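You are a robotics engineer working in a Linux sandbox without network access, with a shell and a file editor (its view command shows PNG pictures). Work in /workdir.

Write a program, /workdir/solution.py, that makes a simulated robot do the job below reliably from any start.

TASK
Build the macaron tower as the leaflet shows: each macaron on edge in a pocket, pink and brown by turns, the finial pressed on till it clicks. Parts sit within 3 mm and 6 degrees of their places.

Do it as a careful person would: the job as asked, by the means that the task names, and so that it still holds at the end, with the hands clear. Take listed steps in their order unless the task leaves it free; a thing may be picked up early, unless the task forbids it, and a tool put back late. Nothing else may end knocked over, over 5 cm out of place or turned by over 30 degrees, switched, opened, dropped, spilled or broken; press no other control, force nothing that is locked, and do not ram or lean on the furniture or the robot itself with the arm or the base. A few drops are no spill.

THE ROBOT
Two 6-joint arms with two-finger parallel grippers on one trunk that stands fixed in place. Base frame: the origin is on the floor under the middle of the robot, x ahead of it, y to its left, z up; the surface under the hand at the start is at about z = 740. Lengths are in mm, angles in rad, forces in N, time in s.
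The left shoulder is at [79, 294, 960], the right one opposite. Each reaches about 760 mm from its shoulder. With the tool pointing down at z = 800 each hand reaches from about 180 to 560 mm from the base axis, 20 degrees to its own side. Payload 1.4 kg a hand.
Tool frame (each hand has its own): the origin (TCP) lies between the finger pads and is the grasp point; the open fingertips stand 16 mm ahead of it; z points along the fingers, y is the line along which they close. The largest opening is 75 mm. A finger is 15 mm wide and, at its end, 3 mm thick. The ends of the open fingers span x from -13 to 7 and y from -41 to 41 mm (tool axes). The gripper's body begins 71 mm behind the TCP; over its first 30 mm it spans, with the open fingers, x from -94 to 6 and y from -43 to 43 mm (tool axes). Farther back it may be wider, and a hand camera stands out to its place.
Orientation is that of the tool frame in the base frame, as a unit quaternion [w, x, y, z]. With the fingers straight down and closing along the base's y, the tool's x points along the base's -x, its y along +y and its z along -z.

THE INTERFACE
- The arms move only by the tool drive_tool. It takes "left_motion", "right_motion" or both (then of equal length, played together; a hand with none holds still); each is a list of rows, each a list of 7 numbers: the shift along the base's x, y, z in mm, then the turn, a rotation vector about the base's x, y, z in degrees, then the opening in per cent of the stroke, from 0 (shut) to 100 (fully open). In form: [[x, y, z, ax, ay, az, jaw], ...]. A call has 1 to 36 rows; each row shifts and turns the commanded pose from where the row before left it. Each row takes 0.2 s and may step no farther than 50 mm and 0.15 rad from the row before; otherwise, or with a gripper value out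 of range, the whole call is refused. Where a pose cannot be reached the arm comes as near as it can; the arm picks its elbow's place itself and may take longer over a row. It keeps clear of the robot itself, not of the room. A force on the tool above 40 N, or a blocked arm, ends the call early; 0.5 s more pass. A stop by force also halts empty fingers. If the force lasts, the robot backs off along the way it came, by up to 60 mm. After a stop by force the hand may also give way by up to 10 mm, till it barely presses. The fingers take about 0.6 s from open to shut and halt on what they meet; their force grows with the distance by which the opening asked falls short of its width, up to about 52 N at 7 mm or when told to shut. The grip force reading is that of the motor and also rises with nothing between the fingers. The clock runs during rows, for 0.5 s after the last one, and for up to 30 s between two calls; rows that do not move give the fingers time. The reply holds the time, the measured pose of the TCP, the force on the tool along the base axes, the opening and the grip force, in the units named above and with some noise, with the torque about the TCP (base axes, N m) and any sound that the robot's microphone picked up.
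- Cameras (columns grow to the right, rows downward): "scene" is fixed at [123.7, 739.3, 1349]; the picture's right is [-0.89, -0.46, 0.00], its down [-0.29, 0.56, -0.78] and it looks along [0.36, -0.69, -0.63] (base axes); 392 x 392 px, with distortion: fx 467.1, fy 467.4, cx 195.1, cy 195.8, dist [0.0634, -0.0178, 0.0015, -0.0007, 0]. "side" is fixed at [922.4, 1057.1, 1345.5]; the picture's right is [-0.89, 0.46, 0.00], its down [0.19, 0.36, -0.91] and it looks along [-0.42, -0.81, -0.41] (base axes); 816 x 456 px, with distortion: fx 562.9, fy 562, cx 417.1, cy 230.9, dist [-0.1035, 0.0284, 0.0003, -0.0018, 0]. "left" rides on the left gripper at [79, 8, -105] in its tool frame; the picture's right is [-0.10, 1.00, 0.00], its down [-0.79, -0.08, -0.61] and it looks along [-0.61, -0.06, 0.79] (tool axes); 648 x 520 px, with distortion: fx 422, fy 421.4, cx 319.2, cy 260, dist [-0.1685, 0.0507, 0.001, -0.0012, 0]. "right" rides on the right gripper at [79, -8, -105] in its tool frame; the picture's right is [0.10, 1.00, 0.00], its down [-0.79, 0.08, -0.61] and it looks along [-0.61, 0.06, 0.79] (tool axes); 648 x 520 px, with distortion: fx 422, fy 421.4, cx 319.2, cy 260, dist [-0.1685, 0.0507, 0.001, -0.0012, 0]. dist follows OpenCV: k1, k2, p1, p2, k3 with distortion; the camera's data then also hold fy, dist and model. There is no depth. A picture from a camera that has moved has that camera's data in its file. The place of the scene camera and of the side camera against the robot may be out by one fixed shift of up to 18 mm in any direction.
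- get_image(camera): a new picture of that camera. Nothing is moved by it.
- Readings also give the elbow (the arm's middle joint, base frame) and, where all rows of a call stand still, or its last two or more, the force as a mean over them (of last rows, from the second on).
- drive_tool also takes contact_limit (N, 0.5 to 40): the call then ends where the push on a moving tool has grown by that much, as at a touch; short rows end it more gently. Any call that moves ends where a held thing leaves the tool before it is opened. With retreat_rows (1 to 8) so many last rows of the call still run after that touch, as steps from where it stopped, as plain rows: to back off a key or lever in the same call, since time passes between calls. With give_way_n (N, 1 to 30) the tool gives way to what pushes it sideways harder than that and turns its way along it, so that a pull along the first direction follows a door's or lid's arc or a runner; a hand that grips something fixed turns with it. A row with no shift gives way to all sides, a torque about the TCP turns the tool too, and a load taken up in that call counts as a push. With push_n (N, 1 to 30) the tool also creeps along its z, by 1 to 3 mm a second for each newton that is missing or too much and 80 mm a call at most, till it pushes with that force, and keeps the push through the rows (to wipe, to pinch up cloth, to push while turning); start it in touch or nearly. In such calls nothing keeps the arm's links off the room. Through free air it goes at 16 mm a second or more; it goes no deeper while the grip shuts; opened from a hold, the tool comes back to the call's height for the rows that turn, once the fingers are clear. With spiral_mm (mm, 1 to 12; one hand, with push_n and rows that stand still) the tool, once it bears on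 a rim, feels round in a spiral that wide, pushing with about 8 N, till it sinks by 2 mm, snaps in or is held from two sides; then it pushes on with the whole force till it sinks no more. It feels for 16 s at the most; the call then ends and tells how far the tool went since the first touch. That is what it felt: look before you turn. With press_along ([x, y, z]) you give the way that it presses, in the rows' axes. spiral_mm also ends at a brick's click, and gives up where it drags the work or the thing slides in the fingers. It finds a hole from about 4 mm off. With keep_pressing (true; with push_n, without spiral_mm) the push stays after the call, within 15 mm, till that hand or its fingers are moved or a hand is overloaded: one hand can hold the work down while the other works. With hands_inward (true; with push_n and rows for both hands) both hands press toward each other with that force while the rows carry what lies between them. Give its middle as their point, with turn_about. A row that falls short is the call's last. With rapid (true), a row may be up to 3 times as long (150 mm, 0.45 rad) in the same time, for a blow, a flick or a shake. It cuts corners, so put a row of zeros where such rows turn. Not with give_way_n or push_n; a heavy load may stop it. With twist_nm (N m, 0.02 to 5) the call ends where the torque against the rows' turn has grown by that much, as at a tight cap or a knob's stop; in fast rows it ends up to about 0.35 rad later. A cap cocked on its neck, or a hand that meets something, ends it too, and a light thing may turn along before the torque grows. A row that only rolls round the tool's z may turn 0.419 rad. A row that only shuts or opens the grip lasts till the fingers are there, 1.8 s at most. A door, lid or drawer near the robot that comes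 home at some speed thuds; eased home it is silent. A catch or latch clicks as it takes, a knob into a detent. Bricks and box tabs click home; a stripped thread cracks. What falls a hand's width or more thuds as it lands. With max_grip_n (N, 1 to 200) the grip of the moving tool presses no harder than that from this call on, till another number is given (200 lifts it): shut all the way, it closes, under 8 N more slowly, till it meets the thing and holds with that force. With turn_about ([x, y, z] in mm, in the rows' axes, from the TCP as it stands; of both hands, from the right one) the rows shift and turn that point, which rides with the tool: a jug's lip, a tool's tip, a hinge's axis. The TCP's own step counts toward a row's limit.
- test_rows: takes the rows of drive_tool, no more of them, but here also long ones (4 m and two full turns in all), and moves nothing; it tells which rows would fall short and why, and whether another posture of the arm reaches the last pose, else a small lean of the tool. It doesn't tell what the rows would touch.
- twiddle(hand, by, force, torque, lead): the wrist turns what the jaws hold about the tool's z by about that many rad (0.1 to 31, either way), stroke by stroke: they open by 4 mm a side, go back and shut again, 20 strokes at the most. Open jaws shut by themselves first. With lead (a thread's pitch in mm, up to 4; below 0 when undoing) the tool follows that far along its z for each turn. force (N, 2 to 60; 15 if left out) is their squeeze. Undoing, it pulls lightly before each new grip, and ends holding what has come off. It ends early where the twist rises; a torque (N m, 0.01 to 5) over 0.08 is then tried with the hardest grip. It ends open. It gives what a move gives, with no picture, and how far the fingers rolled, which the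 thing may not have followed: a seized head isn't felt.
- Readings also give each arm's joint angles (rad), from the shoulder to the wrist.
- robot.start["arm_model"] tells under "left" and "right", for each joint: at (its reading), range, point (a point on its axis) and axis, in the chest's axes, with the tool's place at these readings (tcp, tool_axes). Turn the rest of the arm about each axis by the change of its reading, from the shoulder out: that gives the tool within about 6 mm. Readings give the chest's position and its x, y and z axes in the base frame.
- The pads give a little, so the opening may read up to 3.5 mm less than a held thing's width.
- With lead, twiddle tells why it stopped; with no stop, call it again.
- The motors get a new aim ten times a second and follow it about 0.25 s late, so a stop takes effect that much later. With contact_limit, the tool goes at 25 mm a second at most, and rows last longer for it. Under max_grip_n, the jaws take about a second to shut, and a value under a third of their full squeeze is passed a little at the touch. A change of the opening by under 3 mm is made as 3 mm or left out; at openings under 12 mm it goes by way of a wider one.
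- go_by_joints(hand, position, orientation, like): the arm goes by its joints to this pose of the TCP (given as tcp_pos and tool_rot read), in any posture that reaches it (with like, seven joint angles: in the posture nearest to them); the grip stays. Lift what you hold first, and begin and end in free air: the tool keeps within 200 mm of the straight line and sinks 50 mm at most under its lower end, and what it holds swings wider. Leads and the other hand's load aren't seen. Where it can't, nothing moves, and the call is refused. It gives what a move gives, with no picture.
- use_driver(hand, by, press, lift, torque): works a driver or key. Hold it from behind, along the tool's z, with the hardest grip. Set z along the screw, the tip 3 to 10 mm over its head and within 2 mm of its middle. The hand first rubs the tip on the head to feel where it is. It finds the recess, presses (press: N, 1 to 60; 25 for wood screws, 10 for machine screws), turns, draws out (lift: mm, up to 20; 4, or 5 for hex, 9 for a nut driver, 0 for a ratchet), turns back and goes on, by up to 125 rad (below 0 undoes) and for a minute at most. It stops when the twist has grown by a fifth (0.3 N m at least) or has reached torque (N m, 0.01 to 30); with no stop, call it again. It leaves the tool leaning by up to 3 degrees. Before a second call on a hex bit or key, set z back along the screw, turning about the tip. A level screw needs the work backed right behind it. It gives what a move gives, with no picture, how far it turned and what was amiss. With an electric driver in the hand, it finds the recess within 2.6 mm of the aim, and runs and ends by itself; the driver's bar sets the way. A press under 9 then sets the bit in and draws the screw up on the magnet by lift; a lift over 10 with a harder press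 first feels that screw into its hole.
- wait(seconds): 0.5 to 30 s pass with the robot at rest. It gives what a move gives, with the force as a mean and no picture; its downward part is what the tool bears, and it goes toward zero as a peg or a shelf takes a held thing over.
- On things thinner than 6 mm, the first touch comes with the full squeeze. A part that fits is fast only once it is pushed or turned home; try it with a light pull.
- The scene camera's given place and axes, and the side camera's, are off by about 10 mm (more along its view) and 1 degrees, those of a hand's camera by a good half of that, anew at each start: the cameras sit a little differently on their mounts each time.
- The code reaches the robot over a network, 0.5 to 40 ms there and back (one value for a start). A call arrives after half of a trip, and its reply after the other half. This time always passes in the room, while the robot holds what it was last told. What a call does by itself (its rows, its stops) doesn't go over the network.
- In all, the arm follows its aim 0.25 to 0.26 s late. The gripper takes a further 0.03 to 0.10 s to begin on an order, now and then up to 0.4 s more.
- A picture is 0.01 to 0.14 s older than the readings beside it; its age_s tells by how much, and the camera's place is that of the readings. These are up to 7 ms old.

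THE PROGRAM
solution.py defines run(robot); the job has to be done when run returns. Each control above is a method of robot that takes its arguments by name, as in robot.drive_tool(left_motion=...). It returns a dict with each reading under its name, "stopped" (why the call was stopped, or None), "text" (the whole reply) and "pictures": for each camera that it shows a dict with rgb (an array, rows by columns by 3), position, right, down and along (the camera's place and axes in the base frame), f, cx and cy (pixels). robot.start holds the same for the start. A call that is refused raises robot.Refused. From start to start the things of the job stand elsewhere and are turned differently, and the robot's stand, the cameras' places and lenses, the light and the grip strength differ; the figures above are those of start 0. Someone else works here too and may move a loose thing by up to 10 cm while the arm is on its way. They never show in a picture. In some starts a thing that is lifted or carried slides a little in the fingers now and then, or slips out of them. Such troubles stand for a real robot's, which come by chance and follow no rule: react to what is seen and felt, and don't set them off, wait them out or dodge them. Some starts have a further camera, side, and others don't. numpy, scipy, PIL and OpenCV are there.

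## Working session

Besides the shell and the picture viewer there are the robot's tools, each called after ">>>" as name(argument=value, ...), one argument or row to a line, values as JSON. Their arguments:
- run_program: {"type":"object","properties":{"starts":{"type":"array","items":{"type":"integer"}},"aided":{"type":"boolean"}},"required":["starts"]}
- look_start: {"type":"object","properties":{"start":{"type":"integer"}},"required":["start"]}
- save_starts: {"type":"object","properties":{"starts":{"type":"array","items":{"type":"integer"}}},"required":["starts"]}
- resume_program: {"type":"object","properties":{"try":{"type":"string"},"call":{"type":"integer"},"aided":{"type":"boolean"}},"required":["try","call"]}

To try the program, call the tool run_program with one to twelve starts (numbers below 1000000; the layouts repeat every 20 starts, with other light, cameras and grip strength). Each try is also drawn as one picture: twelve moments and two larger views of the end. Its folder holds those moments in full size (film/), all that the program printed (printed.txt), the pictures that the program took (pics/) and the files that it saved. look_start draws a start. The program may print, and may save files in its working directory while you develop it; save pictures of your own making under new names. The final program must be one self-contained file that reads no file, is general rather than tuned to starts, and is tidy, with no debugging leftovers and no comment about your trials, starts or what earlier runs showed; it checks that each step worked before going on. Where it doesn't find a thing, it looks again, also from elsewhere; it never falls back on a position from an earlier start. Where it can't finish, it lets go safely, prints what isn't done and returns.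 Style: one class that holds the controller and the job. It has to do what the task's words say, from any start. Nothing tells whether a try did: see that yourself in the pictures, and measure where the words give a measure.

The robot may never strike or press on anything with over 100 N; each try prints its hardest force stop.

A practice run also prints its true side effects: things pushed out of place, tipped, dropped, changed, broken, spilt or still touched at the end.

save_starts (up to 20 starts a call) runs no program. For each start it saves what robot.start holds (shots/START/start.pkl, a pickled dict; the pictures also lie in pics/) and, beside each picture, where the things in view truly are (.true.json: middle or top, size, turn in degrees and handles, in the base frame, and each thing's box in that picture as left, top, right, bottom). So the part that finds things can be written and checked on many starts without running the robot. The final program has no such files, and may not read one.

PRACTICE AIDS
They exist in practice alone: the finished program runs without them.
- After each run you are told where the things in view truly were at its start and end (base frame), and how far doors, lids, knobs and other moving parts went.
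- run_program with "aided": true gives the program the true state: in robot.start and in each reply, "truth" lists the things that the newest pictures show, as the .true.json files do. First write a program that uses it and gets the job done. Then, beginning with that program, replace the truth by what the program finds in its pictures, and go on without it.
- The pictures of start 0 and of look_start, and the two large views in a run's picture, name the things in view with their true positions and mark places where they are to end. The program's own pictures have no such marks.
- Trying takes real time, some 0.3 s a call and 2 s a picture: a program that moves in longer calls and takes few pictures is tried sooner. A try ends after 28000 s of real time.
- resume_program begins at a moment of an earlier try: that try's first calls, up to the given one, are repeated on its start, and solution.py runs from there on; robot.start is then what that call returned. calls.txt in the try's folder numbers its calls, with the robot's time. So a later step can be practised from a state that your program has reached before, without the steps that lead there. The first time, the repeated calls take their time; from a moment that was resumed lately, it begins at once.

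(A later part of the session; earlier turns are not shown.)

```bash
cd /workdir && cat src/00_head* src/10_const* src/20_arm* src/30_move*
```

```text
"""Builds the macaron tower of the leaflet with two soft arms and their hand cameras.

Lengths are in mm, angles in rad and poses are 4 x 4 matrices. Every part is a body of
revolution about its own z axis. The joint readings only bring a hand near its work: each
grasp and each placing is steered by fitting the known shapes to that hand's pictures.
"""
import itertools
from copy import copy
from types import SimpleNamespace

import cv2
import numpy as np
from numpy.linalg import inv, norm
from scipy.optimize import least_squares

X, Y, Z = np.eye(3)
DEG = np.pi / 180


def record(**fields):
    """A bundle of fields that equals only itself."""
    return SimpleNamespace(identity=object(), **fields)


def frame(turn=(0, 0, 0), place=(0, 0, 0)):
    """A pose from a rotation vector (or matrix) and a position."""
    pose = np.eye(4)
    turn = np.asarray(turn, float)
    pose[:3, :3] = turn if turn.ndim == 2 else cv2.Rodrigues(turn)[0]
    pose[:3, 3] = place
    return pose


def shift(*place):
    return frame(place=np.ravel(place))


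def gap(a, b):
    """Shift and turn, along the outer axes, that lead from pose a to pose b."""
    return np.r_[b[:3, 3] - a[:3, 3], cv2.Rodrigues(b[:3, :3] @ a[:3, :3].T)[0].ravel()]


def moved(pose, step):
    """The pose after such a shift and turn."""
    return frame(frame(step[3:])[:3, :3] @ pose[:3, :3], pose[:3, 3] + step[:3])


def apply(pose, points):
    return np.asarray(points, float) @ pose[:3, :3].T + pose[:3, 3]


def unit(v):
    return v / (norm(v, axis=-1, keepdims=True) + 1e-12)


def heading(v):
    return np.arctan2(v[1], v[0])


def wrap(angle, period=2 * np.pi):
    return (angle + period / 2) % period - period / 2


def pointing(place, yaw=0.0, lean=0.0, roll=0.0):
    """Tool pose with the fingers down and tipped by lean toward yaw; unrolled, its camera trails behind."""
    return shift(place) @ frame(yaw * Z) @ frame((np.pi - lean) * Y) @ frame(-roll * Z)


def lying(place, yaw):
    """Pose of a body whose axis is level and points along yaw."""
    return shift(place) @ frame(yaw * Z) @ frame(np.pi / 2 * Y)


def levelled(pose):
    """The same body, spun about its axis so that its y axis is level."""
    return pose @ frame(np.arctan2(-pose[2, 1], -pose[2, 0]) * Z)


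def spins(notch):
    """All turns about z by multiples of this angle."""
    return np.array([frame(a * Z) for a in np.arange(0, 2 * np.pi - 0.01, notch)])


def spun_like(pose, like, notch):
    """The upright pose, spun by the multiple of notch that brings it nearest to like."""
    turn = heading(like[:, 0]) - heading(pose[:, 0])
    return pose @ frame((turn - wrap(turn, notch)) * Z)


def aligned(pose, goal):
    """The body at the goal's place and along the goal's axis, either way round, turned as little as can be."""
    axis = goal[:3, 2] * np.sign(goal[:3, 2] @ pose[:3, 2])
    normal = np.cross(pose[:3, 2], axis)
    return moved(pose, np.r_[goal[:3, 3] - pose[:3, 3], unit(normal) * np.arctan2(norm(normal), pose[:3, 2] @ axis)])


def blur(image, sigma):
    return cv2.GaussianBlur(image, (0, 0), sigma)


def sample(image, pixels):
    """Image values between the pixels."""
    at = np.clip(pixels, -9, 9999).astype(np.float32).reshape(-1, pixels.shape[-2], 2)
    values = cv2.remap(image, at, None, cv2.INTER_LINEAR, borderMode=cv2.BORDER_REPLICATE)
    return values.reshape(pixels.shape[:-1] + image.shape[2:])


def solid(*profile):
    """A convex body of revolution from its (radius, height) corners, listed upward."""
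    corners = np.array([(0, profile[0][1]), *profile, (0, profile[-1][1])], float)
    sides = np.diff(corners, axis=0)
    normals = unit(sides @ [[0, -1], [1, 0]])
    ring = np.exp(2j * np.pi * np.arange(48) / 48)
    skin = np.array([(r * at.real, r * at.imag, z) for r, z in profile for at in ring])
    return record(normals=normals, offsets=(normals * corners[:-1]).sum(1), skin=skin,
                           size=norm(corners, axis=1).max())


def post(radius, low, high):
    return solid((radius, low), (radius, high))


def ball(radius, height):
    return solid(*[(radius * np.cos(a), height + radius * np.sin(a)) for a in np.linspace(-1.45, 1.45, 13)])


def fixture(name, place, *bodies):
    """Something that is only in the way."""
    return record(name=name, colour=None, pose=shift(place), parts=bodies, solids=bodies)


def barrier(name, edge, toward, *profiles):
    """A straight obstacle, as the side of a huge round one; each profile lists (overhang, height) corners."""
    huge = 1e6
    return fixture(name, edge - huge * toward, *[solid(*[(huge + out, z) for out, z in corners]) for corners in profiles])


class TowerBuilder:
    STROKE, HOVER = 75.0, 42.0  # the widest opening; how far over its work a hand arrives
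    PARKED = np.array([0, -0.3, 1.15, 0.45, np.pi / 2, 0])  # an arm raised high above the other one's work
    LEVER = np.array([450.0, 320, 210, 150, 255, 256])  # how much a rad of each joint counts as travel

    FEEL, PRESS = 7, 30  # the pushes in N that set a part on its peg and that click the finial home
    EASE, NOTCH = 3.0, 7.5 * DEG  # how far each finger backs off to let go; the step between the grasps that are tried

    # The tiers, measured from the top of their plates. Pockets lie on a ring, the first one along x. Turned by
    # any multiple of its notch, a tier has a pocket in line with a pink one and one of each tier between.
    TIERS = {"large tier": dict(pockets=8, ring=76.0, rim=98.0, base=26.0, notch=360 * DEG, colours=("pink", "brown")),
             "medium tier": dict(pockets=6, ring=56.0, rim=77.0, base=4.0, notch=30 * DEG, colours=("green",)),
             "small tier": dict(pockets=3, ring=39.0, rim=60.0, base=4.0, notch=60 * DEG, colours=("yellow",))}
    POCKET, WALL, WALL_TOP = (12.2, 19.4), 2.5, 9.0  # inner half sizes along and across the ring's radius
    PLAY = np.array([0, 2.4, 1.0])  # of a macaron in its pocket: down, along and across
    COLUMN, COLUMN_TOP, PEG_TOP = 11.0, 52.0, 64.0
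    ROCK = 3.5 * DEG  # how far a tier tilts on its peg under an uneven load
    RADIUS, THICK, TRAY_FLOOR = 20.5, 22.0, 4.0  # of a macaron, and where it stands in its tray
    KNOB, FINIAL = 11.75, 38.2  # the radius and the length of the finial
    LEAFLET = 420  # its width; it stands behind the parts and leans away
    SPACING, SIGHT = 1.2, 600  # between the points at which an outline is looked for; how far off things can be told
    COUNTS = {"pink": 4, "brown": 4, "green": 6, "yellow": 3, "gold": 1}
    HUES = {"pink": 16 * DEG, "brown": 41 * DEG, "gold": 70 * DEG, "yellow": 78 * DEG, "green": 112 * DEG}

    # A finger's cross sections: tool z, x of its far edge, thickness. Its near side is flat.
    FINGER = np.array([(16, -3.5, 1.0), (-16.8, -29.2, 6.7), (-45, -51.3, 18.2), (-60, -80, 22.5)])
    FINGER_SIDE = 6.0

    def __init__(self, robot):
        self.robot = robot
        self.reply = robot.start
        self.random = np.random.default_rng(0)
        self.table = 740.0
        self.left, self.right = self.arms = [self.make_arm(hand) for hand in ("left", "right")]
        self.tiers = [self.make_tier(name) for name in self.TIERS]
        self.parts, self.tower, self.trays, self.missing, self.sightings = [], [], [], [], []
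        chest = robot.start["chest position"][2]
        self.trunk = [barrier("crossbar", 166 * X, X, [(0, chest - 157), (0, chest - 87)])]
        self.trunk += [fixture("shoulder", arm.base, post(48, -46, 90)) for arm in self.arms]
        self.room, self.leaflet, self.area, self.home = [], None, None, None
        self.way, self.shunned, self.clicked = None, [], False

    @property
    def things(self):
        """All that is known to stand around."""
        known = self.tiers + self.parts + self.trays + self.trunk + self.room
        return [thing for thing in known if thing.pose is not None and thing not in (self.left.held, self.right.held)]

    @property
    def top(self):
        """The highest tier of the tower so far."""
        return [tier for tier in self.tiers if tier in self.tower][-1]

    # ---------------------------------------------------------------- arm model

    def make_arm(self, hand):
        """The arm's chain, laid out at the posture where its forearm and tool point straight ahead."""
        start = self.robot.start
        model, used = start["arm_model"][hand], [0, 1, 3, 4, 5, 6]
        chest = np.array(start["chest position"])
        at, axes = np.array(model["at"])[used], unit(np.array(model["axis"])[used])
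        points = np.array(model["point"])[used] + chest
        zero = np.array([0, 0, np.pi / 2, 0, np.pi / 2, 0])
        turned, pivots, signs = np.eye(4), [], []
        for point, axis, angle, along in zip(points, axes, zero - at, (Z, Y, Y, Y, Z, X)):
            pivots.append(apply(turned, point))
            signs.append(np.sign(turned[:3, :3] @ axis @ along))
            turned = turned @ shift(point) @ frame(axis * angle) @ shift(-point)
        pivots.append(apply(turned, np.array(model["tcp"]) + chest))
        pivots[4] = pivots[5] = np.array([pivots[4][0], pivots[4][1], pivots[5][2]])
        arm = record(name=hand, side=1 if hand == "left" else -1, base=pivots[0], zero=zero,
                              links=np.diff(pivots, axis=0) * [1, 0, 1], signs=np.array(signs),
                              limits=np.array(model["range"])[used], errors=np.zeros(16), held=None, grasp=None, origin=None,
                              jaw=self.STROKE, width=start[hand + "_width"])
        arm.q = self.solve(arm, self.read_pose(arm, start))
        arm.mount = inv(self.read_pose(arm, start)) @ self.camera_pose(start["pictures"][hand])
        arm.eye, arm.optics = arm.mount.copy(), self.optics(start["pictures"][hand])
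        return arm

    @staticmethod
    def read_pose(arm, reply):
        w, *v = reply[arm.name + "_tool_rot"]
        return frame(2 * np.arctan2(norm(v), w) * unit(np.array(v)), reply[arm.name + "_tcp_pos"])

    @staticmethod
    def camera_pose(picture):
        u, _, v = np.linalg.svd(np.array([picture["right"], picture["down"], picture["along"]]).T)
        return frame(u @ v, picture["position"])

    @staticmethod
    def chain(arm, q):
        """Tool pose, joint axes and joint places of the ideal arm at the joint angles q."""
        turn, place, axes, places = np.eye(3), arm.base, [], []
        for axis, sign, angle, link in zip((Z, Y, Y, Y, Z, X), arm.signs, q - arm.zero, arm.links):
            axes.append(turn @ axis * sign)
            places.append(place)
            turn = turn @ cv2.Rodrigues(axis * sign * angle)[0]
            place = place + turn @ link
        return frame(turn @ np.array([[0, 0, 1], [0, 1, 0], [-1, 0, 0]]), place), np.array(axes), np.array(places)

    @staticmethod
    def solve(arm, tool):
        """Joint angles of the ideal arm for a tool pose; beyond its reach the elbow is straight."""
        turn = tool[:3, :3] @ np.array([[0, 0, -1], [0, 1, 0], [1, 0, 0]])
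        wrist = tool[:3, 3] - turn @ arm.links[5] - arm.base
        yaw = heading(wrist)
        c, s = np.cos(yaw), np.sin(yaw)
        rest = np.array([[c, s, 0], [-s, c, 0], [0, 0, 1]]) @ turn
        pitch = np.arctan2(-rest[2, 0], rest[0, 0])
        offset, upper, fore, last = arm.links[:4, 0] - 1j * arm.links[:4, 2]
        span = np.hypot(*wrist[:2]) - 1j * wrist[2] - offset - last * np.exp(1j * pitch)
        bend = (abs(span) ** 2 - abs(upper) ** 2 - abs(fore) ** 2) / (2 * abs(upper) * abs(fore))
        elbow = np.arccos(min(max(bend, -1), 1)) - np.angle(fore / upper)
        shoulder = np.angle(span) - np.angle(upper + fore * np.exp(1j * elbow))
        angles = [yaw, wrap(shoulder), elbow, wrap(pitch - shoulder - elbow), np.arcsin(min(max(rest[1, 0], -1), 1)),
                  np.arctan2(-rest[1, 2], rest[1, 1])]
        return arm.zero + arm.signs * angles

    @staticmethod
    def slack(arm, q):
        """How far the joints are from their limits, and the elbow from being straight."""
        return min((q - arm.limits[:, 0]).min(), (arm.limits[:, 1] - q).min(), (q[2] - 0.55) / 2)

    def weight_torques(self, arm, q):
        """Roughly what gravity asks of the four joints that sag, in N m, beyond a middling posture."""
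        tool, axes, places = self.chain(arm, q)
        masses = np.array([1.3, 1.0, 0.5, 0.9])
        middles = np.array([places[1:3].mean(0), places[2:4].mean(0), places[4], apply(tool, (-35, 0, -100))])
        levers = [masses[first:] @ (middles[first:] - places[joint]) for first, joint in ((0, 1), (1, 2), (2, 3), (3, 4))]
        return np.array([axis[1] * lever[0] - axis[0] * lever[1] for axis, lever in zip(axes[1:], levers)]) / 102 - [8.5, 4.5, 0, 0]

    def misreading(self, arm, q, errors):
        """True minus read joint angles: an offset for each joint, and the sag under gravity."""
        return errors[:6] + np.r_[0, errors[6:10] * self.weight_torques(arm, q), 0]

    def hand_at(self, arm, q=None, errors=None):
        """Where the fingers truly are at these readings."""
        q, errors = arm.q if q is None else q, arm.errors if errors is None else errors
        return self.chain(arm, q + self.misreading(arm, q, errors))[0] @ frame(errors[13:], errors[10:13])

    def readings_for(self, arm, hand):
        """The readings at which the fingers truly are at this pose."""
        true = self.solve(arm, hand @ inv(frame(arm.errors[13:], arm.errors[10:13])))
        return true - self.misreading(arm, true - arm.errors[:6], arm.errors)

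    # ---------------------------------------------------------------- motion

    def drive(self, arm, steps, jaw=None, **options):
        """Sends the steps as rows, cut to length; a stop that no option asked for is an error."""
        arm.jaw = arm.jaw if jaw is None else float(np.clip(jaw, 0, self.STROKE))
        rows = []
        for step in np.array(steps, float):
            parts = int(max(norm(step[:3]) / 48, norm(step[3:]) / 0.145)) + 1
            rows += [[*(step[:3] / parts).tolist(), *(step[3:] / parts / DEG).tolist(), arm.jaw / self.STROKE * 100]] * parts
        for first in range(0, len(rows), 36):
            self.reply = self.robot.drive_tool(**{arm.name + "_motion": rows[first:first + 36]}, **options)
            arm.q, arm.width = self.solve(arm, self.read_pose(arm, self.reply)), self.reply[arm.name + "_width"]
            self.clicked |= any(sound in str(self.reply.get("heard")) for sound in ("snap", "click"))
            if self.reply["stopped"] and not {"contact_limit", "push_n"} & set(options):
                raise RuntimeError(f"the {arm.name} arm was stopped: {self.reply['stopped']}")

    def follow(self, arm, path, pace=36.0, rest=2, **options):
        """Runs through these readings from where the arm is, easing in and out; pace is in mm a row."""
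        path = np.array([arm.q, *path])
        lengths = np.r_[0, np.cumsum(norm(np.diff(path, axis=0) * self.LEVER, axis=1) + 1e-6)]
        count = int(lengths[-1] / pace) + 3
        speeds = np.minimum(np.minimum(np.arange(1, count + 1), np.arange(count, 0, -1)), 3)
        marks = np.r_[0, np.cumsum(speeds)] / speeds.sum() * lengths[-1]
        poses = [self.chain(arm, q)[0] for q in np.array([np.interp(marks, lengths, angles) for angles in path.T]).T]
        self.drive(arm, [gap(a, b) for a, b in zip(poses, poses[1:])] + [np.zeros(6)] * rest, **options)

    def straight(self, arm, start, goal):
        """Readings along the straight line between two poses of the hand."""
        step = gap(start, goal)
        count = int(norm(step[:3]) / 12 + norm(step[3:]) / 0.1) + 1
        return [self.readings_for(arm, moved(start, step * at / count)) for at in range(1, count + 1)]

    def upward(self, arm, height):
        """Readings straight up from where the hand is, as far as the arm can follow."""
        hand = self.hand_at(arm)
        return list(itertools.takewhile(lambda q: self.slack(arm, q) > 0, self.straight(arm, hand, shift(height * Z) @ hand)))

    def approach(self, arm, goal, heights, **options):
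        """Brings the hand to these heights above the goal; each call also mends part of the error left so far."""
        last = self.hand_at(arm)[2, 3] - goal[2, 3]
        for height in heights:
            was, aim = (self.chain(arm, self.readings_for(arm, shift(up * Z) @ goal))[0] for up in (last, height))
            error = gap(self.chain(arm, arm.q)[0], was)
            if norm(error[:3]) > 25:
                raise RuntimeError(f"the {arm.name} hand is too far off its work")
            gains = np.interp(norm(error[:3]), (1, 3), (0.6, 0.95)), np.interp(norm(error[3:]), (0.01, 0.03), (0.3, 0.9))
            step = gap(was, aim) + error * np.repeat(gains, 3)
            count = 2 + int(norm(step[:3]) / 9 + norm(step[3:]) / 0.06)
            self.drive(arm, [step / count] * count + [np.zeros(6)] * (count > 2), **options)
            last = height

    def hand_points(self, arm, width):
        """Points on the fingers, the gripper's body and the camera with its stalk."""
        body = np.mgrid[-94:7:12.5, -48:49:12, -92:-66:25].reshape(3, -1).T
        motor = [(-44 + 32 * np.cos(a), 32 * np.sin(a), z) for a in np.arange(0, 6.2, 0.52) for z in (-130, -170, -210)]
        camera = apply(arm.mount, np.mgrid[-13:14:13, -13:14:13, -38:-11:13].reshape(3, -1).T)
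        stalk = np.linspace((-10, 0, -119), (80, 0, -119), 8)
        return np.vstack([self.finger_points(width, np.linspace(16, -66, 16)), body, motor, camera, stalk])

    def clearance(self, arm, postures, points, ignore=(), sunk=0.0):
        """How near these points of the hand, and the wrist, come to the table and the things in each posture."""
        clouds, around = [], 38 * np.vstack([np.eye(3), -np.eye(3)])
        for q in postures:
            _, axes, places = self.chain(arm, q + self.misreading(arm, q, arm.errors))
            clouds.append(np.vstack([apply(self.hand_at(arm, q), points), places[4] - 70 * axes[4] + around, places[3] + around]))
        clouds = np.array(clouds)
        nearest = clouds[..., 2] - self.table + sunk
        for thing in self.things:
            if thing not in ignore:
                near = norm(clouds - thing.pose[:3, 3], axis=-1) < max(body.size for body in thing.solids) + 30
                if near.any():
                    nearest[near] = np.minimum(nearest[near], self.distance(clouds[near], [thing]))
        return nearest.min(1)

    def travel(self, arm, goal, rise=0.0, **options):
        """Goes straight up by rise and then to a pose."""
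        lead = self.upward(arm, rise) if rise else []
        path = self.find_path(arm, lead[-1] if lead else arm.q, self.readings_for(arm, goal), options.get("jaw", 0))
        if path is None:
            raise RuntimeError(f"the {arm.name} arm has no free way")
        self.follow(arm, [*lead, *path[1:]], **options)

    def find_path(self, arm, begin, end, jaw=0.0):
        """Readings from one posture to another, with the arm lifted and swung at its shoulder to clear all things; or None."""
        points = self.hand_points(arm, max(arm.width, jaw))
        if arm.held:
            points = np.vstack([points] + [apply(arm.grasp, body.skin[::3]) for body in arm.held.solids])

        def spare(path):
            """The room beyond a margin that grows from both ends of the path; nearly touching counts tenfold."""
            room = self.clearance(arm, path, points)
            gone = np.r_[0, np.cumsum(norm(np.diff(path, axis=0) * self.LEVER, axis=1))]
            margin = np.minimum(22, np.minimum(room[0] + 0.2 * gone, room[-1] + 0.2 * (gone[-1] - gone)) - 2)
            return (room - margin).min() + 10 * min(0, room.min() - min(5, room[0] - 3, room[-1] - 3))

        at = np.linspace(0, 1, 121)[:, None]
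        across, arch = np.clip(1.4 * at - 0.2, 0, 1), np.minimum(1, 4 * np.minimum(at, 1 - at))
        detours, best = itertools.product(np.arange(0, 0.75, 0.07), (0, 0.2, 0.4, -0.3), (0, 0.25, -0.2, -0.4)), (-22, None)
        for lift, draw, swing in sorted(detours, key=lambda detour: np.abs(detour).sum()):
            path = begin + (end - begin) * (across if lift else at) + arch * [arm.side * swing, -lift - draw, draw, 0.6 * lift, 0, 0]
            path[1:-1] = np.clip(path[1:-1], np.minimum(arm.limits[:, 0] + 0.03, np.minimum(begin, end)),
                                 np.maximum(arm.limits[:, 1] - 0.03, np.maximum(begin, end)))
            if spare(path[::8]) > best[0] + 1:
                best = max(best, (spare(path), path), key=lambda rated: rated[0])
            if best[0] > -1:
                break
        return best[1]

    def azimuth(self, arm, point):
        return heading(point - arm.base)

    def above(self, arm, yaw, reach, height, lean=0.0, roll=0.0):
        """A pose of the hand over the table, told from its own shoulder; yaw and roll count outward."""
        place = np.r_[arm.base[:2] + reach * np.array([np.cos(yaw), np.sin(yaw * arm.side)]), self.table + height]
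        return pointing(place, yaw * arm.side, lean, roll * arm.side)

    def park(self, arm):
        if norm(arm.q - self.PARKED) > 0.3:
            self.travel(arm, self.hand_at(arm, self.PARKED), rest=0)

    def other(self, arm):
        return self.left if arm is self.right else self.right
```

```bash
cd /workdir && cat src/40_see* src/45_outline*
```

```text
    # ---------------------------------------------------------------- pictures

    def look(self, arm):
        """A new picture from the hand's camera; its pose also gives the most exact joint angles."""
        picture = self.robot.get_image(camera=arm.name)["pictures"][arm.name]
        arm.q = self.solve(arm, self.camera_pose(picture) @ inv(arm.mount))
        return self.make_view(arm, picture)

    @staticmethod
    def optics(picture):
        return dict(focal=np.array([picture["f"], picture.get("fy", picture["f"])]), shape=picture["rgb"].shape[:2],
                    centre=np.array([picture["cx"], picture["cy"]]), lens=np.array(picture.get("dist", np.zeros(5)), float))

    def make_view(self, arm, picture):
        rgb = blur(picture["rgb"].astype(np.float32), 0.7)
        coarse = np.log(rgb[::4, ::4].reshape(-1, 3) + 4)
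        cast = coarse - coarse.mean(1, keepdims=True)
        plain = (np.abs(cast).max(1) < 0.16) & (coarse.mean(1) > np.percentile(coarse.mean(1), 40)) & (coarse.max(1) < 5.5)
        red, green, blue = np.moveaxis(rgb * np.exp(-np.median(cast[plain], axis=0)).astype(np.float32), 2, 0)
        grey = (red + green + blue) / 3
        return SimpleNamespace(**vars(self.foresee(arm, self.hand_at(arm), arm.width)), q=arm.q.copy(), masks={}, shades={},
                               grey=grey, light=np.log(grey + 8),
                               tint=np.dstack([(red - green) * 0.7071, (red + green - 2 * blue) * 0.4082]))

    def foresee(self, arm, hand, width):
        """Where the camera is at this pose of the hand, and which of its pixels the gripper leaves free."""
        view = record(arm=arm, width=width, pose=arm.eye, **arm.optics)
        hidden = np.zeros(view.shape, np.uint8)
        hidden[int(0.8 * len(hidden)):] = 1
        for finger in np.split(self.project(view, self.finger_points(width, np.linspace(16, -46, 14))), 2):
            pixels = finger.reshape(14, -1, 2).round().astype(np.int32)
            for slab in zip(pixels, pixels[1:]):
                cv2.fillConvexPoly(hidden, cv2.convexHull(np.vstack(slab)), 1)
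        view.free = (1 - cv2.dilate(hidden, np.ones((9, 9), np.uint8))).astype(np.float32)
        view.free[:4] = view.free[:, :4] = view.free[:, -4:] = 0
        view.pose = hand @ arm.eye
        return view

    def renew(self, view):
        """The same picture, placed by the latest calibration."""
        vars(view).update(vars(self.foresee(view.arm, self.hand_at(view.arm, view.q), view.width)), masks={})
        return view

    @staticmethod
    def from_hand(view):
        """The same picture, with the hand's frame in place of the room's."""
        return SimpleNamespace(**{**vars(view), "pose": view.arm.eye})

    @staticmethod
    def project(view, points):
        seen = (points - view.pose[:3, 3]) @ view.pose[:3, :3]
        flat = np.clip(seen[..., :2] / np.maximum(seen[..., 2:], 1), -3, 3)
        k1, k2, p1, p2, k3 = view.lens
        x, y, r = flat[..., 0], flat[..., 1], (flat ** 2).sum(-1)
        radial = 1 + r * (k1 + r * (k2 + r * k3))
        bent = [x * radial + 2 * p1 * x * y + p2 * (r + 2 * x * x), y * radial + p1 * (r + 2 * y * y) + 2 * p2 * x * y]
        return np.stack(bent, -1) * view.focal + view.centre

    @staticmethod
    def point_at(view, pixel, height):
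        """Where the ray through a pixel is at this height."""
        matrix = np.c_[np.diag(view.focal), view.centre].tolist() + [[0, 0, 1]]
        flat = cv2.undistortPoints(np.array([[pixel]], float), np.array(matrix), view.lens).ravel()
        ray = view.pose[:3, :3] @ np.r_[flat, 1]
        return view.pose[:3, 3] + ray * (height - view.pose[2, 3]) / min(ray[2], -0.05)

    def shade(self, view, colour):
        """How much of this colour each pixel has, from 0 for greys and other hues to about 1."""
        if colour not in view.shades:
            hue = self.HUES[colour]
            along, across = (view.tint @ np.float32([np.cos(a), np.sin(a)]) for a in (hue, hue + np.pi / 2))
            strength = np.maximum(along - 1.5 * np.maximum(np.abs(blur(across, 1)) - 0.15 * along, 0), 0)
            view.shades[colour] = strength / (np.maximum(cv2.dilate(strength, np.ones((7, 7))), 0.25 * blur(view.grey, 3)) + 1)
        return view.shades[colour]

    def mask(self, view, colour):
        """The pixels of this colour."""
        if colour not in view.masks:
            a, b = np.moveaxis(blur(view.tint, 0.8), 2, 0)
            strong = np.hypot(a, b) > 0.17 * (view.grey + 8) + 1.5
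            view.masks[colour] = strong & (np.abs(wrap(np.arctan2(b, a) - self.HUES[colour])) < 14 * DEG) & (view.free > 0)
        return view.masks[colour]

    def blobs(self, view, colour, height, known=(), piece=1e9):
        """Pixel, place at this height and seen area in square mm of each patch of this colour beside the known things.

        A patch that is larger than piece is cut into several.
        """
        scale = view.focal[0] / max(view.pose[2, 3] - height, 100)
        brush = cv2.getStructuringElement(cv2.MORPH_ELLIPSE, (2 * int(2.5 * scale) + 1,) * 2)
        whole = cv2.morphologyEx(self.mask(view, colour).astype(np.uint8), cv2.MORPH_CLOSE, brush)
        for thing in known:
            hull = cv2.convexHull(self.project(view, apply(thing.pose, self.skin(thing) * 1.12)).astype(np.int32))
            cv2.fillConvexPoly(whole, hull, 0)
        _, labels, stats, pixels = cv2.connectedComponentsWithStats(whole)
        for label, (count, pixel) in enumerate(zip(stats[:, cv2.CC_STAT_AREA], pixels)):
            far = norm(self.point_at(view, pixel, height) - view.pose[:3, 3]) if label and count >= 20 else self.SIGHT
            area, middles = count * (far / view.focal[0]) ** 2, [pixel] * int(far < self.SIGHT)
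            if middles and piece < area < 5 * piece:
                points = np.float32(np.argwhere(labels == label)[:, ::-1])
                middles = cv2.kmeans(points, int(area / piece) + 1, None, (cv2.TERM_CRITERIA_MAX_ITER, 20, 0), 3, cv2.KMEANS_PP_CENTERS)[2]
            yield from ((middle, self.point_at(view, middle, height), area / len(middles)) for middle in middles)

    # ---------------------------------------------------------------- fitting shapes to pictures

    def snap(self, view, image, edges, reach, strong, ridge=0.0):
        """Finds each edge in the image within reach pixels: a rise toward its bright side, or a bright ridge."""
        points, along, bright = edges
        pixels = self.project(view, points)
        normals = unit(self.project(view, points + 0.2 * along) - pixels) @ [[0, 1], [-1, 0]]
        spread = ((self.project(view, points + 0.2 * bright) - pixels) * normals).sum(1) / 0.2
        normals *= np.sign(spread)[:, None]
        half = np.maximum(np.abs(spread) * ridge, 2)[:, None] if ridge else 0.9
        steps = np.arange(-np.ceil(2 * reach) - 1, np.ceil(2 * reach) + 2) / 2
        sideways = normals @ [[0, 1.5], [-1.5, 0]]
        low, middle, high = (sum(sample(image, (pixels + side * sideways)[:, None] + (steps + out * half)[..., None]
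                                        * normals[:, None]) for side in (-1, 0, 1)) / 3 for out in (-1, 0, 1))
        if image.ndim == 3:
            contrast = unit(high[:, -3:].sum(1) - low[:, :3].sum(1))[:, None]
            low, high = (low * contrast).sum(2), (high * contrast).sum(2)
        rise = middle - np.maximum(low, high) + (2 * middle - low - high) / 4 if ridge else high - low
        before, here, after = rise[:, :-2], rise[:, 1:-1], rise[:, 2:]
        merit = np.where((here > before) & (here >= after), np.minimum(here, 3 * strong), 0)
        merit *= 1 - 0.6 * (steps[1:-1] / steps[-1]) ** 2
        best = np.arange(len(points)), merit.argmax(1)
        bend = np.minimum(before[best] - 2 * here[best] + after[best], -1e-9)
        offsets = steps[1:-1][best[1]] + np.clip((before[best] - after[best]) / bend / 4, -0.5, 0.5)
        weights = np.where(merit[best] > strong / 5, np.minimum(here[best] / strong, 1), 0)
        return record(view=view, points=points, pixels=pixels + offsets[:, None] * normals, normals=normals,
                               weights=weights)

    def adjust(self, pose, matches, expected, doubt, tolerance):
        """Moves the pose so that its edges meet the matches; gives it with its support and its information."""
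        own = [apply(inv(pose), match.points) for match in matches]
        weights = np.concatenate([match.weights for match in matches])

        def misses(at):
            return np.concatenate([((self.project(match.view, apply(at, points)) - match.pixels) * match.normals).sum(1)
                                   for match, points in zip(matches, own)])

        miss = misses(pose)
        slopes = np.stack([(misses(moved(pose, step)) - miss) * 1e4 for step in np.eye(6) * 1e-4], 1)
        for _ in range(3):
            trust = weights / (tolerance * (1 + (miss / tolerance) ** 2)) ** 2
            information = slopes.T @ (slopes * trust[:, None])
            pull = gap(pose, expected) / doubt ** 2 - slopes.T @ (trust * miss)
            pose = moved(pose, np.linalg.solve(information + np.diag(doubt ** -2.0), pull))
            miss = misses(pose)
        return pose, (weights * (np.abs(miss) < max(tolerance, 1.2))).sum(), information

    def pocket_edges(self, tier, lines):
        """Points, directions and bright sides of lines on top of the pockets' walls: (inset, side) each."""
        half = np.array(self.POCKET)
        edges = []
        for (inset, side), sign, (across, along, count) in itertools.product(lines, (-1, 1), ((X, Y, 7), (Y, X, 4))):
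            for at in np.linspace(-1, 1, count) * (half @ along[:2] - 3.5):
                place = tier.ring * X + self.WALL_TOP * Z + sign * (half @ across[:2] + inset) * across + at * along
                edges.append((place, along, sign * side * across))
        return np.concatenate([apply(turn, edges) for turn in spins(tier.pitch)]).transpose(1, 0, 2)

    def make_part(self, colour, pose=None):
        """A macaron of this colour or, if it is gold, the finial with its ball at the upper end."""
        if colour == "gold":
            end = self.FINIAL / 2
            return record(name="finial", colour=colour, pose=pose, grip=15, twins=spins(2 * self.NOTCH), solids=[post(self.KNOB, -end, end)],
                          parts=[post(self.KNOB, -end, self.KNOB - end), ball(self.KNOB, end - self.KNOB)])
        shell = [(19.3, 2.0), (20.3, 2.7), (20.6, 3.6)]
        shell += [(20.6 * np.cos(a) ** 0.75, 5.2 + 6.1 * np.sin(a) ** 0.75) for a in np.linspace(0, 1.45, 8)]
        return record(name=colour + " macaron", colour=colour, pose=pose, grip=3,
                      twins=np.vstack([spins(self.NOTCH), frame(np.pi * X) @ spins(self.NOTCH)]),
                      solids=[post(self.RADIUS, -self.THICK / 2, self.THICK / 2)],
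                      parts=[solid(*shell), solid(*[(r, -z) for r, z in reversed(shell)]), post(19.2, -2, 2)])

    def make_tier(self, name):
        tier = record(name=name, pose=None, colour=None, grip=60, **self.TIERS[name])
        tier.parts = [post(tier.rim, -tier.base, 0), post(self.COLUMN, 0, self.COLUMN_TOP), post(6, 0, self.PEG_TOP)]
        tier.solids = tier.parts + [post(tier.rim, 0, self.WALL_TOP)]
        tier.twins, tier.pitch = spins(tier.notch), 2 * np.pi / tier.pockets
        tier.ridges = self.pocket_edges(tier, [(self.WALL / 2, 1)])
        out = np.array([(np.cos(a), np.sin(a), 0) for a in np.arange(0, 2 * np.pi, 7 / tier.rim)])
        tier.edges = np.hstack([self.pocket_edges(tier, [(0, 1), (self.WALL, -1)]), [out * tier.rim, np.cross(Z, out), -out]])
        return tier

    @staticmethod
    def distance(points, things, bodies="solids"):
        """How far each point is, at the least, from these things; below zero inside them."""
        nearest = np.full(points.shape[:-1], 999.0)
        for thing in things:
            own = apply(inv(thing.pose), points)
            flat = np.stack([np.hypot(own[..., 0], own[..., 1]), own[..., 2]], -1)
            for body in getattr(thing, bodies):
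                nearest = np.minimum(nearest, (flat @ body.normals.T - body.offsets).max(-1))
        return nearest

    def in_sight(self, view, points, others, margin=1.5):
        """Which of the points neither the gripper nor one of these things hides."""
        rays = points[:, None] + unit(view.pose[:3, 3] - points)[:, None] * np.arange(4, 124, 3.5)[:, None]
        free = sample(view.free, self.project(view, points)) > 0.99
        near = [thing for thing in others if self.distance(points[::4], [thing], "parts").min() < 120]
        free[free] = self.distance(rays[free], near, "parts").min(1) > margin
        return free

    def fit_tier(self, tier, view, start, doubt, reach, others=(), riders=()):
        """The tier's pose near start: by its empty pockets' walls and the macarons on it, then by its sharp edges."""
        pose, doubt = start, np.array(doubt, float)
        others = [*others, record(pose=start, parts=tier.parts[1:])]
        scale = view.focal[0] / norm(start[:3, 3] - view.pose[:3, 3])
        empty = self.distance(apply(tier.pose if riders else start, tier.ridges[0]), riders) > 4

        def visible(edges, hiders):
            return edges[:, self.in_sight(view, apply(pose, edges[0]), hiders)] if edges.size else edges

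        walls = [(view.light, visible(tier.ridges[:, empty], others), 0.08, 0.9 * self.WALL)]
        for rider in riders:
            edges = self.carried(inv(start), self.outline(view, rider, start @ inv(tier.pose) @ rider.pose))
            walls.append((self.shade(view, rider.colour), visible(edges[:, ::3], [o for o in others if o is not rider]), 0.1, 0))
        share, support, information = 0.0, 0.0, np.zeros((6, 6))
        for far in [far for far in (9, 6, 4, 2.5) if far <= reach] + [1.1, 0.9]:
            others[-1].pose = pose
            groups = walls if far > 2 else [(view.light, visible(tier.edges, others), 0.05, 0)]
            matches = [self.snap(view, image, self.carried(pose, edges), far * scale, strong, ridge)
                       for image, edges, strong, ridge in groups if edges.shape[1] > 3]
            if not matches:
                break
            pose, agreeing, information = self.adjust(pose, matches, start, doubt, max(0.3 * far * scale, 0.7))
            if far > (5 if riders else 2):
                support, share = agreeing, agreeing / sum(len(match.points) for match in matches)
        return record(pose=pose, support=support, share=share, view=view, information=information,
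                      good=share > (0.52 if riders else 0.62) and support > 22)

    @staticmethod
    def carried(pose, edges):
        """Edges, given in a body's frame, when the body is at this pose."""
        return np.array([apply(pose, edges[0]), edges[1] @ pose[:3, :3].T, edges[2] @ pose[:3, :3].T])

    def finger_points(self, width, levels):
        """Points on both fingers' cross sections at these levels along the tool."""
        far, thick = (np.interp(-levels, -self.FINGER[:, 0], column) for column in self.FINGER.T[1:])
        return np.array([(x, side * (width / 2 + y), z) for side in (-1, 1) for z, back, deep in zip(levels, far, thick)
                         for x in np.linspace(back, self.FINGER_SIDE, 5) for y in (0, deep)])

    def finger_edges(self, width):
        """The open fingers' outlines as the hand's camera sees them."""
        (tip, far, thin), (knee, back, thick), (root, _, thickest), _ = self.FINGER
        edges = []
        for side in (-1, 1):
            near, inner = self.FINGER_SIDE, side * width / 2
            corners = np.array([(near, inner + side * thickest, root), (near, inner + side * thick, knee),
                                (near, inner + side * thin, tip), (near, inner, tip), (far, inner, tip), (back, inner, knee)])
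            for a, b, count, bright in zip(corners, corners[1:], (8, 10, 2, 4, 10), (side * Y, side * Y, Z, Z, -X)):
                edges += [(a + (b - a) * at, unit(b - a), bright) for at in np.linspace(0, 1, count + 2)[1:-1]]
        return np.array(edges).transpose(1, 0, 2)

    def find_fingers(self, arm, views):
        """Finds where the camera sits against the fingers, from pictures of the open hand."""
        view = self.from_hand(views[0])
        light = np.mean([view.light for view in views], axis=0)
        points, along, bright = edges = self.finger_edges(arm.width)
        normals, soft = self.snap(view, light, edges, 1, 0.1).normals, blur(light, 2)
        shifts = np.mgrid[-18:19:1.5, -18:19:1.5, -24:25:2].reshape(3, -1).T @ arm.eye[:3, :3].T
        pixels = self.project(view, points + shifts[:, None])
        rise = sample(soft, pixels + 2.5 * normals) - sample(soft, pixels - 2.5 * normals)
        pose = shift(shifts[np.clip(rise, -0.3, 0.3).sum(1).argmax()])
        grey = np.mean([view.grey / view.grey.mean() for view in views], axis=0)
        for reach in (6, 4, 3, 2):
            match = self.snap(view, grey, (apply(pose, points), along, bright), reach, 0.08)
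            pose, support, _ = self.adjust(pose, [match], np.eye(4), np.repeat([8, 0.01], 3), reach / 3)
        if support < len(points) / 3:
            raise RuntimeError(f"the {arm.name} camera doesn't show its fingers")
        arm.eye = inv(pose) @ arm.eye
        return support

    def outline(self, view, thing, pose):
        """Points, directions and inner sides along the thing's outline, as it would be seen at this pose."""
        hulls, edges = [], []
        spacing = self.SPACING * view.focal[0] / norm(pose[:3, 3] - view.pose[:3, 3])
        for body in thing.parts:
            skin = apply(pose, body.skin)
            pixels = self.project(view, skin).astype(np.float32)
            order = cv2.convexHull(pixels, returnPoints=False).ravel()
            ring = np.r_[order, order[0]]
            lengths = np.r_[0, np.cumsum(norm(np.diff(pixels[ring], axis=0), axis=1))] + 1e-6 * np.arange(len(ring))
            marks = np.linspace(0, lengths[-1], int(min(lengths[-1] / spacing, 150)) + 3, endpoint=False)
            before, points, after = (np.array([np.interp((marks + step) % lengths[-1], lengths, axis) for axis in skin[ring].T]).T
                                     for step in (-1, 0, 1))
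            hulls.append(pixels[order])
            edges.append(np.array([points, unit(after - before), unit(points.mean(0) - points)]))
        for k, edge in enumerate(edges):
            pixels = self.project(view, edge[0]).tolist()
            edges[k] = edge[:, [all(cv2.pointPolygonTest(hull, at, True) < -1.5 for hull in hulls[:k] + hulls[k + 1:]) for at in pixels]]
        return np.hstack(edges)

    def fit_outline(self, thing, view, start, doubt, reach, others=(), by_colour=True):
        """The pose near start at which the thing's outline meets the edge of its colour, and then the sharp edge there."""
        pose, doubt, shade = start, np.array(doubt, float), self.shade(view, thing.colour)
        scale, sharp = view.focal[0] / norm(start[:3, 3] - view.pose[:3, 3]), np.dstack([view.tint, 0.6 * view.grey]) / 35
        support = share = inside = count = 0.0
        for far in [far for far in (9, 6, 4, 2.5) if far <= reach] + [1.2, 0.8]:
            edges = self.outline(view, thing, pose)
            edges = edges[:, self.in_sight(view, edges[0], others)] if edges.size else edges
            if edges.shape[1] < 6:
                break
            match = self.snap(view, shade if far > 2 and by_colour else sharp, edges, far * scale, 0.1)
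            inside = (sample(shade, self.project(view, edges[0] + 5 * edges[2])) > 0.3).mean()
            pose, support, _ = self.adjust(pose, [match], start, doubt, max(0.3 * far * scale, 0.7))
            count, share = len(match.points), support / len(match.points)
        return record(pose=pose, support=support, count=count, share=share, inside=inside, good=share > 0.65 and support > 22 and inside > 0.5)
```

```bash
cd /workdir && cat src/50_find*
```

```text
    # ---------------------------------------------------------------- finding things

    def watch(self, arm, thing, far=230.0, roll=0.0, lean=-0.1, height=60.0):
        """Takes a picture from about that far off the thing, near this roll and lean; None where the arm can't."""
        self.park(self.other(arm))
        point, others = thing.pose[:3, 3], [other for other in self.things if other is not thing]
        sight, points = arm.eye[:3, :3] @ unit(np.array([0, -0.2, 1])), self.hand_points(arm, arm.width)
        options = itertools.product(np.arange(-0.6, 0.9, 0.1), np.arange(0, 200, 35), np.arange(-1.8, 1.9, 0.3))
        for tip, more, turn in sorted(options, key=lambda o: (o[0] / 0.2) ** 2 + (o[1] / 70) ** 2 + 4 * abs(o[2] - roll)):
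            hand = pointing(point, self.azimuth(arm, point) + turn, lean + tip) @ shift(-arm.eye[:3, 3] - (far + more) * sight)
            q = self.readings_for(arm, hand)
            ray = point + unit(apply(hand, arm.eye[:3, 3]) - point) * np.arange(40, far, 8)[:, None]
            if (self.slack(arm, q) > 0.08 and hand[2, 3] > self.table + height and self.clearance(arm, [q], points)[0] > 25
                    and self.distance(ray, others, "parts").min() > 8):
                path = self.find_path(arm, arm.q, q)
                if path is not None:
                    self.follow(arm, path[1:])
                    return self.look(arm)
        return None

    def hiders(self, thing, view):
        """All else that may hide a thing in this picture."""
        held = view.arm.held and record(pose=view.pose @ inv(view.arm.eye) @ view.arm.grasp, parts=view.arm.held.parts)
        return [other for other in self.things + [held] if other and other is not thing and other not in self.room]

    def riders(self, tier):
        """The macarons that stand on a tier."""
        return [part for part in self.tower if part.colour in tier.colours]

    def refit(self, thing, view, doubt=(8, 8, 6, 0.02, 0.02, 0.1)):
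        """Brings a thing's pose up to date from a picture, if it is about where it was; tells how well it fits, or 0."""
        others, fits = self.hiders(thing, view), []
        for aside in (0 * X, X, -X, Y, -Y):
            if thing.colour:
                fits.append(self.fit_outline(thing, view, shift(8 * aside) @ thing.pose, doubt, 9, others))
            else:
                fits.append(self.fit_tier(thing, view, thing.pose @ frame(self.ROCK * aside), doubt, 9, others, self.riders(thing)))
            if fits[-1].good and (fits[-1].share > 0.9 or not thing.colour and thing not in self.tower[1:]):
                break
        fit = max(fits, key=lambda fit: (fit.good, fit.support * fit.share))
        self.log("refit", thing.name, int(fit.support), fit.share, gap(thing.pose, fit.pose) * np.repeat([1, 1 / DEG], 3))
        if fit.good:
            self.set_pose(thing, fit.pose)
        return fit.good * fit.share

    def set_pose(self, thing, pose):
        """Notes a thing's new pose; the tower moves as one."""
        change = pose @ inv(thing.pose)
        for member in self.tower if thing in self.tower else [thing]:
            member.pose = change @ member.pose

    def confirm(self, thing, view):
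        """Brings a thing's pose up to date from a picture; that it has left its place is an error."""
        if view and self.refit(thing, view):
            return
        before = thing.pose
        if not view or thing.colour or not self.respot(thing, view):
            self.lose(thing)
        if thing in self.missing or norm(gap(before, thing.pose) * np.repeat([1, 80], 3)) > 18:
            raise RuntimeError(f"the {thing.name} isn't where it was")

    def lose(self, thing):
        """Notes that a thing has to be looked for."""
        self.missing.append(thing)
        if thing.colour:
            self.parts = [part for part in self.parts if part is not thing]
            self.tower = [member for member in self.tower if member is not thing]

    def refit_held(self, arm, view):
        """Finds how the thing sits in the hand, where it may have slid; false if the picture doesn't tell."""
        held, view, doubt = arm.held, self.from_hand(view), (6, 0.7, 6, 0.03, 0.1, 0.06)
        for slid in (0 * Z, None, 10 * Z, 10 * X, -10 * X):
            if not held.colour:
                fit = self.fit_tier(held, view, shift(5 * Z if slid is None else slid) @ arm.grasp, doubt, 9)
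            elif slid is None:
                fit = self.fit_outline(held, view, arm.grasp, doubt, 4, by_colour=False)
            else:
                fit = self.fit_outline(held, view, shift(slid) @ arm.grasp, doubt, 9)
            self.log("held", arm.held.name, int(fit.support), fit.share, gap(arm.grasp, fit.pose) * np.repeat([1, 1 / DEG], 3), arm.width)
            if fit.good:
                arm.grasp = fit.pose
                return True
        return False

    def spot_tiers(self, view, tiers, rough=False):
        """Fits these tiers around the gold pegs in a picture; rough allows for an arm that isn't calibrated."""
        ridges = blur(np.clip(view.light - blur(view.light, 4), -0.1, 0.1), 1.2) * view.free
        doubt = (25, 25, 25, 0.08, 0.08, 0.2) if rough else (8, 8, 5, 0.02, 0.02, 0.2)
        middle = (self.COLUMN_TOP + self.PEG_TOP) / 2
        heights = [(tier.pose[2, 3] if tier in self.tower else self.table + tier.base) + middle for tier in tiers]
        for pixel, _, area in self.blobs(view, "gold", np.mean(heights)):
            if not 50 < area < 400:
                continue
            fits = []
            for tier, height in zip(tiers, heights):
                tries = self.random.normal(size=(1500 if rough else 500, 4)) * [0.4 * doubt[2], *[0.6 * doubt[3]] * 2, 9]
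                peg = self.point_at(view, pixel, height)
                ray = unit(peg - view.pose[:3, 3])
                poses = np.array([frame((a, b, 0), peg + ray * far) @ frame(yaw * Z, -middle * Z) for far, a, b, yaw in tries])
                walls = tier.ridges[0, ::2] @ poses[:, :3, :3].transpose(0, 2, 1) + poses[:, None, :3, 3]
                scores = sample(ridges, self.project(view, walls)).sum(1)
                fits += [(tier, self.fit_tier(tier, view, poses[best], doubt, 6)) for best in np.argsort(-scores)[:3]]
            tier, best = max(fits, key=lambda pair: pair[1].support * pair[1].share ** 2)
            self.log("spot", tier.name, int(best.support), best.share, best.pose[:3, 3]) if not rough else 0
            if best.share > (0.4 if self.riders(tier) else 0.75) and best.support > 30:
                yield tier, best

    def respot(self, tier, view):
        """Looks for a tier all over a picture; the macarons on the tower tell which of its pockets is which."""
        def likeness(pose):
            self.set_pose(tier, pose)
            shares = [self.filled(part, view) for part in self.tower if part.colour and tier in self.tower]
            return sum(share - 0.5 for share in shares if share is not None) - norm(gap(before, pose)[3:])

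        before = tier.pose
        for _, fit in self.spot_tiers(view, [tier]):
            self.set_pose(tier, max(fit.pose @ spins(tier.pitch), key=likeness))
            if self.refit(tier, view):
                return True
            self.set_pose(tier, before)
        return False

    def fit_patch(self, colour, view, pixel, tilts):
        """Fits of a part to a patch of its colour, from these tilts, on the table or on a tier; the best first."""
        part, fits = self.make_part(colour), []
        levels = [self.table + 1] + [tier.pose[2, 3] + 4 for tier in self.tiers
                                     if norm((self.point_at(view, pixel, tier.pose[2, 3] + 20) - tier.pose[:3, 3])[:2]) < tier.rim]
        hiders = self.hiders(None, view) if self.tower else ()
        for level, tilt in itertools.product(levels, tilts):
            around = 180 if tilt == 90 and colour != "gold" else 360
            for yaw in np.arange(0, around, 30 / np.sin(tilt * DEG)) if tilt else [0]:
                turn = frame(yaw * DEG * Z) @ frame(tilt * DEG * Y)
                start = shift(self.point_at(view, pixel, level + 4 * (0 < tilt < 90) - self.heights(part, turn).min())) @ turn
                fits.append(self.fit_outline(part, view, start, (8, 8, 3, 0.1, 0.1, 0.3), 6, hiders))
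        return sorted(fits, key=lambda fit: -fit.support * fit.share)

    @staticmethod
    def skin(thing):
        """Points on a thing's surface, in its own frame."""
        return np.vstack([body.skin for body in thing.parts])

    def heights(self, thing, pose):
        return apply(pose, self.skin(thing))[:, 2]

    def filled(self, part, view):
        """How much of the part has its colour in a picture; None if the picture doesn't show its place."""
        points = apply(part.pose, np.mgrid[-7:8:7, -7:8:7, -9:10:6].reshape(3, -1).T)
        seen = self.in_sight(view, points, [o for o in self.hiders(part, view) if o not in self.parts or o in self.tower], 3)
        if seen.mean() < 0.5 or norm(points[0] - view.pose[:3, 3]) > self.SIGHT:
            return None
        return sample(self.mask(view, part.colour) * np.float32(1), self.project(view, points[seen])).mean()

    def spot_parts(self, views):
        """The macarons and the finial, upright or on their sides, that these pictures agree on; the surest first."""
        patches = [(norm(place - view.pose[:3, 3]), view, pixel, place, colour) for view in views for colour in self.COUNTS
                   for pixel, place, area in self.blobs(view, colour, self.table + 18) if 400 < area < 2100]
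        tried, found = [], []
        for _, view, pixel, place, colour in sorted(patches, key=lambda patch: patch[0]):
            merits = [part.merit for part in tried if part.colour == colour and norm((part.pose[:3, 3] - place)[:2]) < 25]
            if len(merits) < 4 and max(merits, default=0) < 80:
                fit = self.fit_patch(colour, view, pixel, (0, 90))[0]
                tried.append(self.make_part(colour, fit.pose))
                real = fit.good and not self.printed(fit.pose[:3, 3], view) and (self.filled(tried[-1], view) or 0) > 0.45
                tried[-1].merit = real * fit.support * fit.share ** 2
        for part in sorted(tried, key=lambda part: -part.merit):
            shares = [share for share in (self.filled(part, view) for view in views) if share is not None]
            if part.merit > 50 and all(norm(gap(other.pose, part.pose)[:3]) > 28 for other in found) and np.median(shares) > 0.35:
                found.append(part)
        return found

    def printed(self, place, view):
        """Whether what is seen toward this place is only a picture on the leaflet."""
        return self.distance(np.linspace(place, view.pose[:3, 3], 60)[2:], [self.leaflet]).min() < -3

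    def weigh(self, colour, pose, views, tilt_doubts):
        """A part, fitted round and round to each of the pictures, with how well they agree on it."""
        part = self.make_part(colour, pose)
        for doubt in tilt_doubts:
            fits = []
            for view in views:
                fits.append(self.fit_outline(part, view, part.pose, np.repeat([3, doubt], 3), 6, self.hiders(part, view)))
                part.pose = fits[-1].pose if fits[-1].share > 0.45 else part.pose
        supports, counts = np.array([(fit.support * (fit.inside > 0.5), fit.count) for fit in fits]).T
        part.merit = supports.sum() / (counts.sum() + 25) * (np.sort(supports)[-2:].min() > 20)
        return part

    def restock(self, views):
        """Replaces what is known of the loose parts by what these pictures of one place agree on, the surest first."""
        def apart(part):
            return all(norm(gap(other.pose, part.pose)[:3]) > 20 for other in self.parts)

        shown = [part for part in self.parts if part not in self.tower
                 and sum(self.filled(part, view) is not None for view in views) > 1]
        self.parts = [part for part in self.parts if part not in shown]
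        rivals = [self.weigh(part.colour, part.pose, views, (0.02,)) for part in shown]
        for least in (0.75, 0.7, 0.5):
            for part in sorted(rivals, key=lambda part: -part.merit):
                self.log("rival", least, part.colour, part.pose[:3, 3], np.arccos(abs(part.pose[2, 2])) / DEG, part.merit) if apart(part) and least < 0.75 else 0
                self.parts += [part] * bool(part.merit > least and apart(part))
            if least > 0.5:
                rivals = [self.weigh(part.colour, part.pose, views, (0.05, 0.02)) for part in filter(apart, rivals) if part.merit > 0.3]
                for colour, view, pixel, place in self.strays(views):
                    if not any(part.merit > 0.7 and norm(part.pose[:2, 3] - place[:2]) < 15 for part in rivals):
                        fits = self.fit_patch(colour, view, pixel, (0, 35, 62, 90))[:4]
                        rivals += [self.weigh(colour, fit.pose, views, (0.2, 0.1, 0.01)) for fit in fits if fit.share > 0.4]

    def strays(self, views):
        """Colour, picture, pixel and place of each patch that may be a part which isn't known."""
        for view, colour in itertools.product(views, self.COUNTS):
            for pixel, place, area in self.blobs(view, colour, self.table + 18, self.parts, piece=1500):
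                if 300 < area < 2500 and cv2.pointPolygonTest(self.area, place[:2], True) > -150 and not self.printed(place, view):
                    yield colour, view, pixel, place

    def study(self, place):
        """Takes stock of the parts around a place, from slanting pictures of three sides; gives the pictures."""
        spot, near, views = fixture("spot", place), self.nearest_arm(place), []
        for arm, roll in itertools.product((near, self.other(near)), (1.4, 0, -1.4)):
            views += filter(None, [len(views) < 3 and self.watch(arm, spot, 240, roll, 0.25, height=90)])
        if len(views) > 1:
            if self.tower and self.distance(place, self.tower) < 80:
                self.refit(self.top, views[-1])
            self.restock(views)
        self.log("STUDIED", place, [(p.colour[0], p.pose[:3, 3].round().tolist(), int(np.arccos(abs(p.pose[2, 2])) / DEG)) for p in self.parts if p not in self.tower and abs(p.pose[2, 2]) > 0.1], self.wanted())
        return views

    def lookouts(self, thing):
        """Pictures of the place where a thing was, from several sides, and then of the whole table."""
        near = self.nearest_arm(thing.pose[:3, 3])
        for arm, roll in ((near, 0), (near, 1.3), (self.other(near), 0), (near, -1.3)):
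            yield from filter(None, [self.watch(arm, thing, 290, roll, height=100)])
        yield from itertools.chain(self.sweep(near), self.sweep(self.other(near)), self.comb())

    def search(self, thing):
        """Looks for a tier, or for all the parts that the job needs; tells whether it found them."""
        if not thing.colour:
            return any(self.respot(thing, view) for view in self.lookouts(thing))
        lookouts, clues, studied = self.lookouts(thing), [thing.pose[:3, 3]], []
        while clues or self.wanted():
            views = self.study(clues[0]) if clues else list(itertools.islice(lookouts, 1))
            studied += clues[:1]
            if not clues and not views or len(studied) > 8:
                break
            clues = [part.pose[:3, 3] for part in self.parts if part.colour != "gold" and abs(part.pose[2, 2]) > 0.2]
            clues += [place for colour, _, _, place in self.strays(views) if colour in self.wanted()]
            clues = [place for place in clues if all(norm((place - other)[:2]) > 55 for other in studied)]
        return not self.wanted()

    def wanted(self):
        """The colours of which too few parts are known."""
        return [colour for colour, count in self.COUNTS.items() if len(self.of_colour(colour)) < count]

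    def of_colour(self, colour):
        return [part for part in self.parts if part.colour == colour]
```

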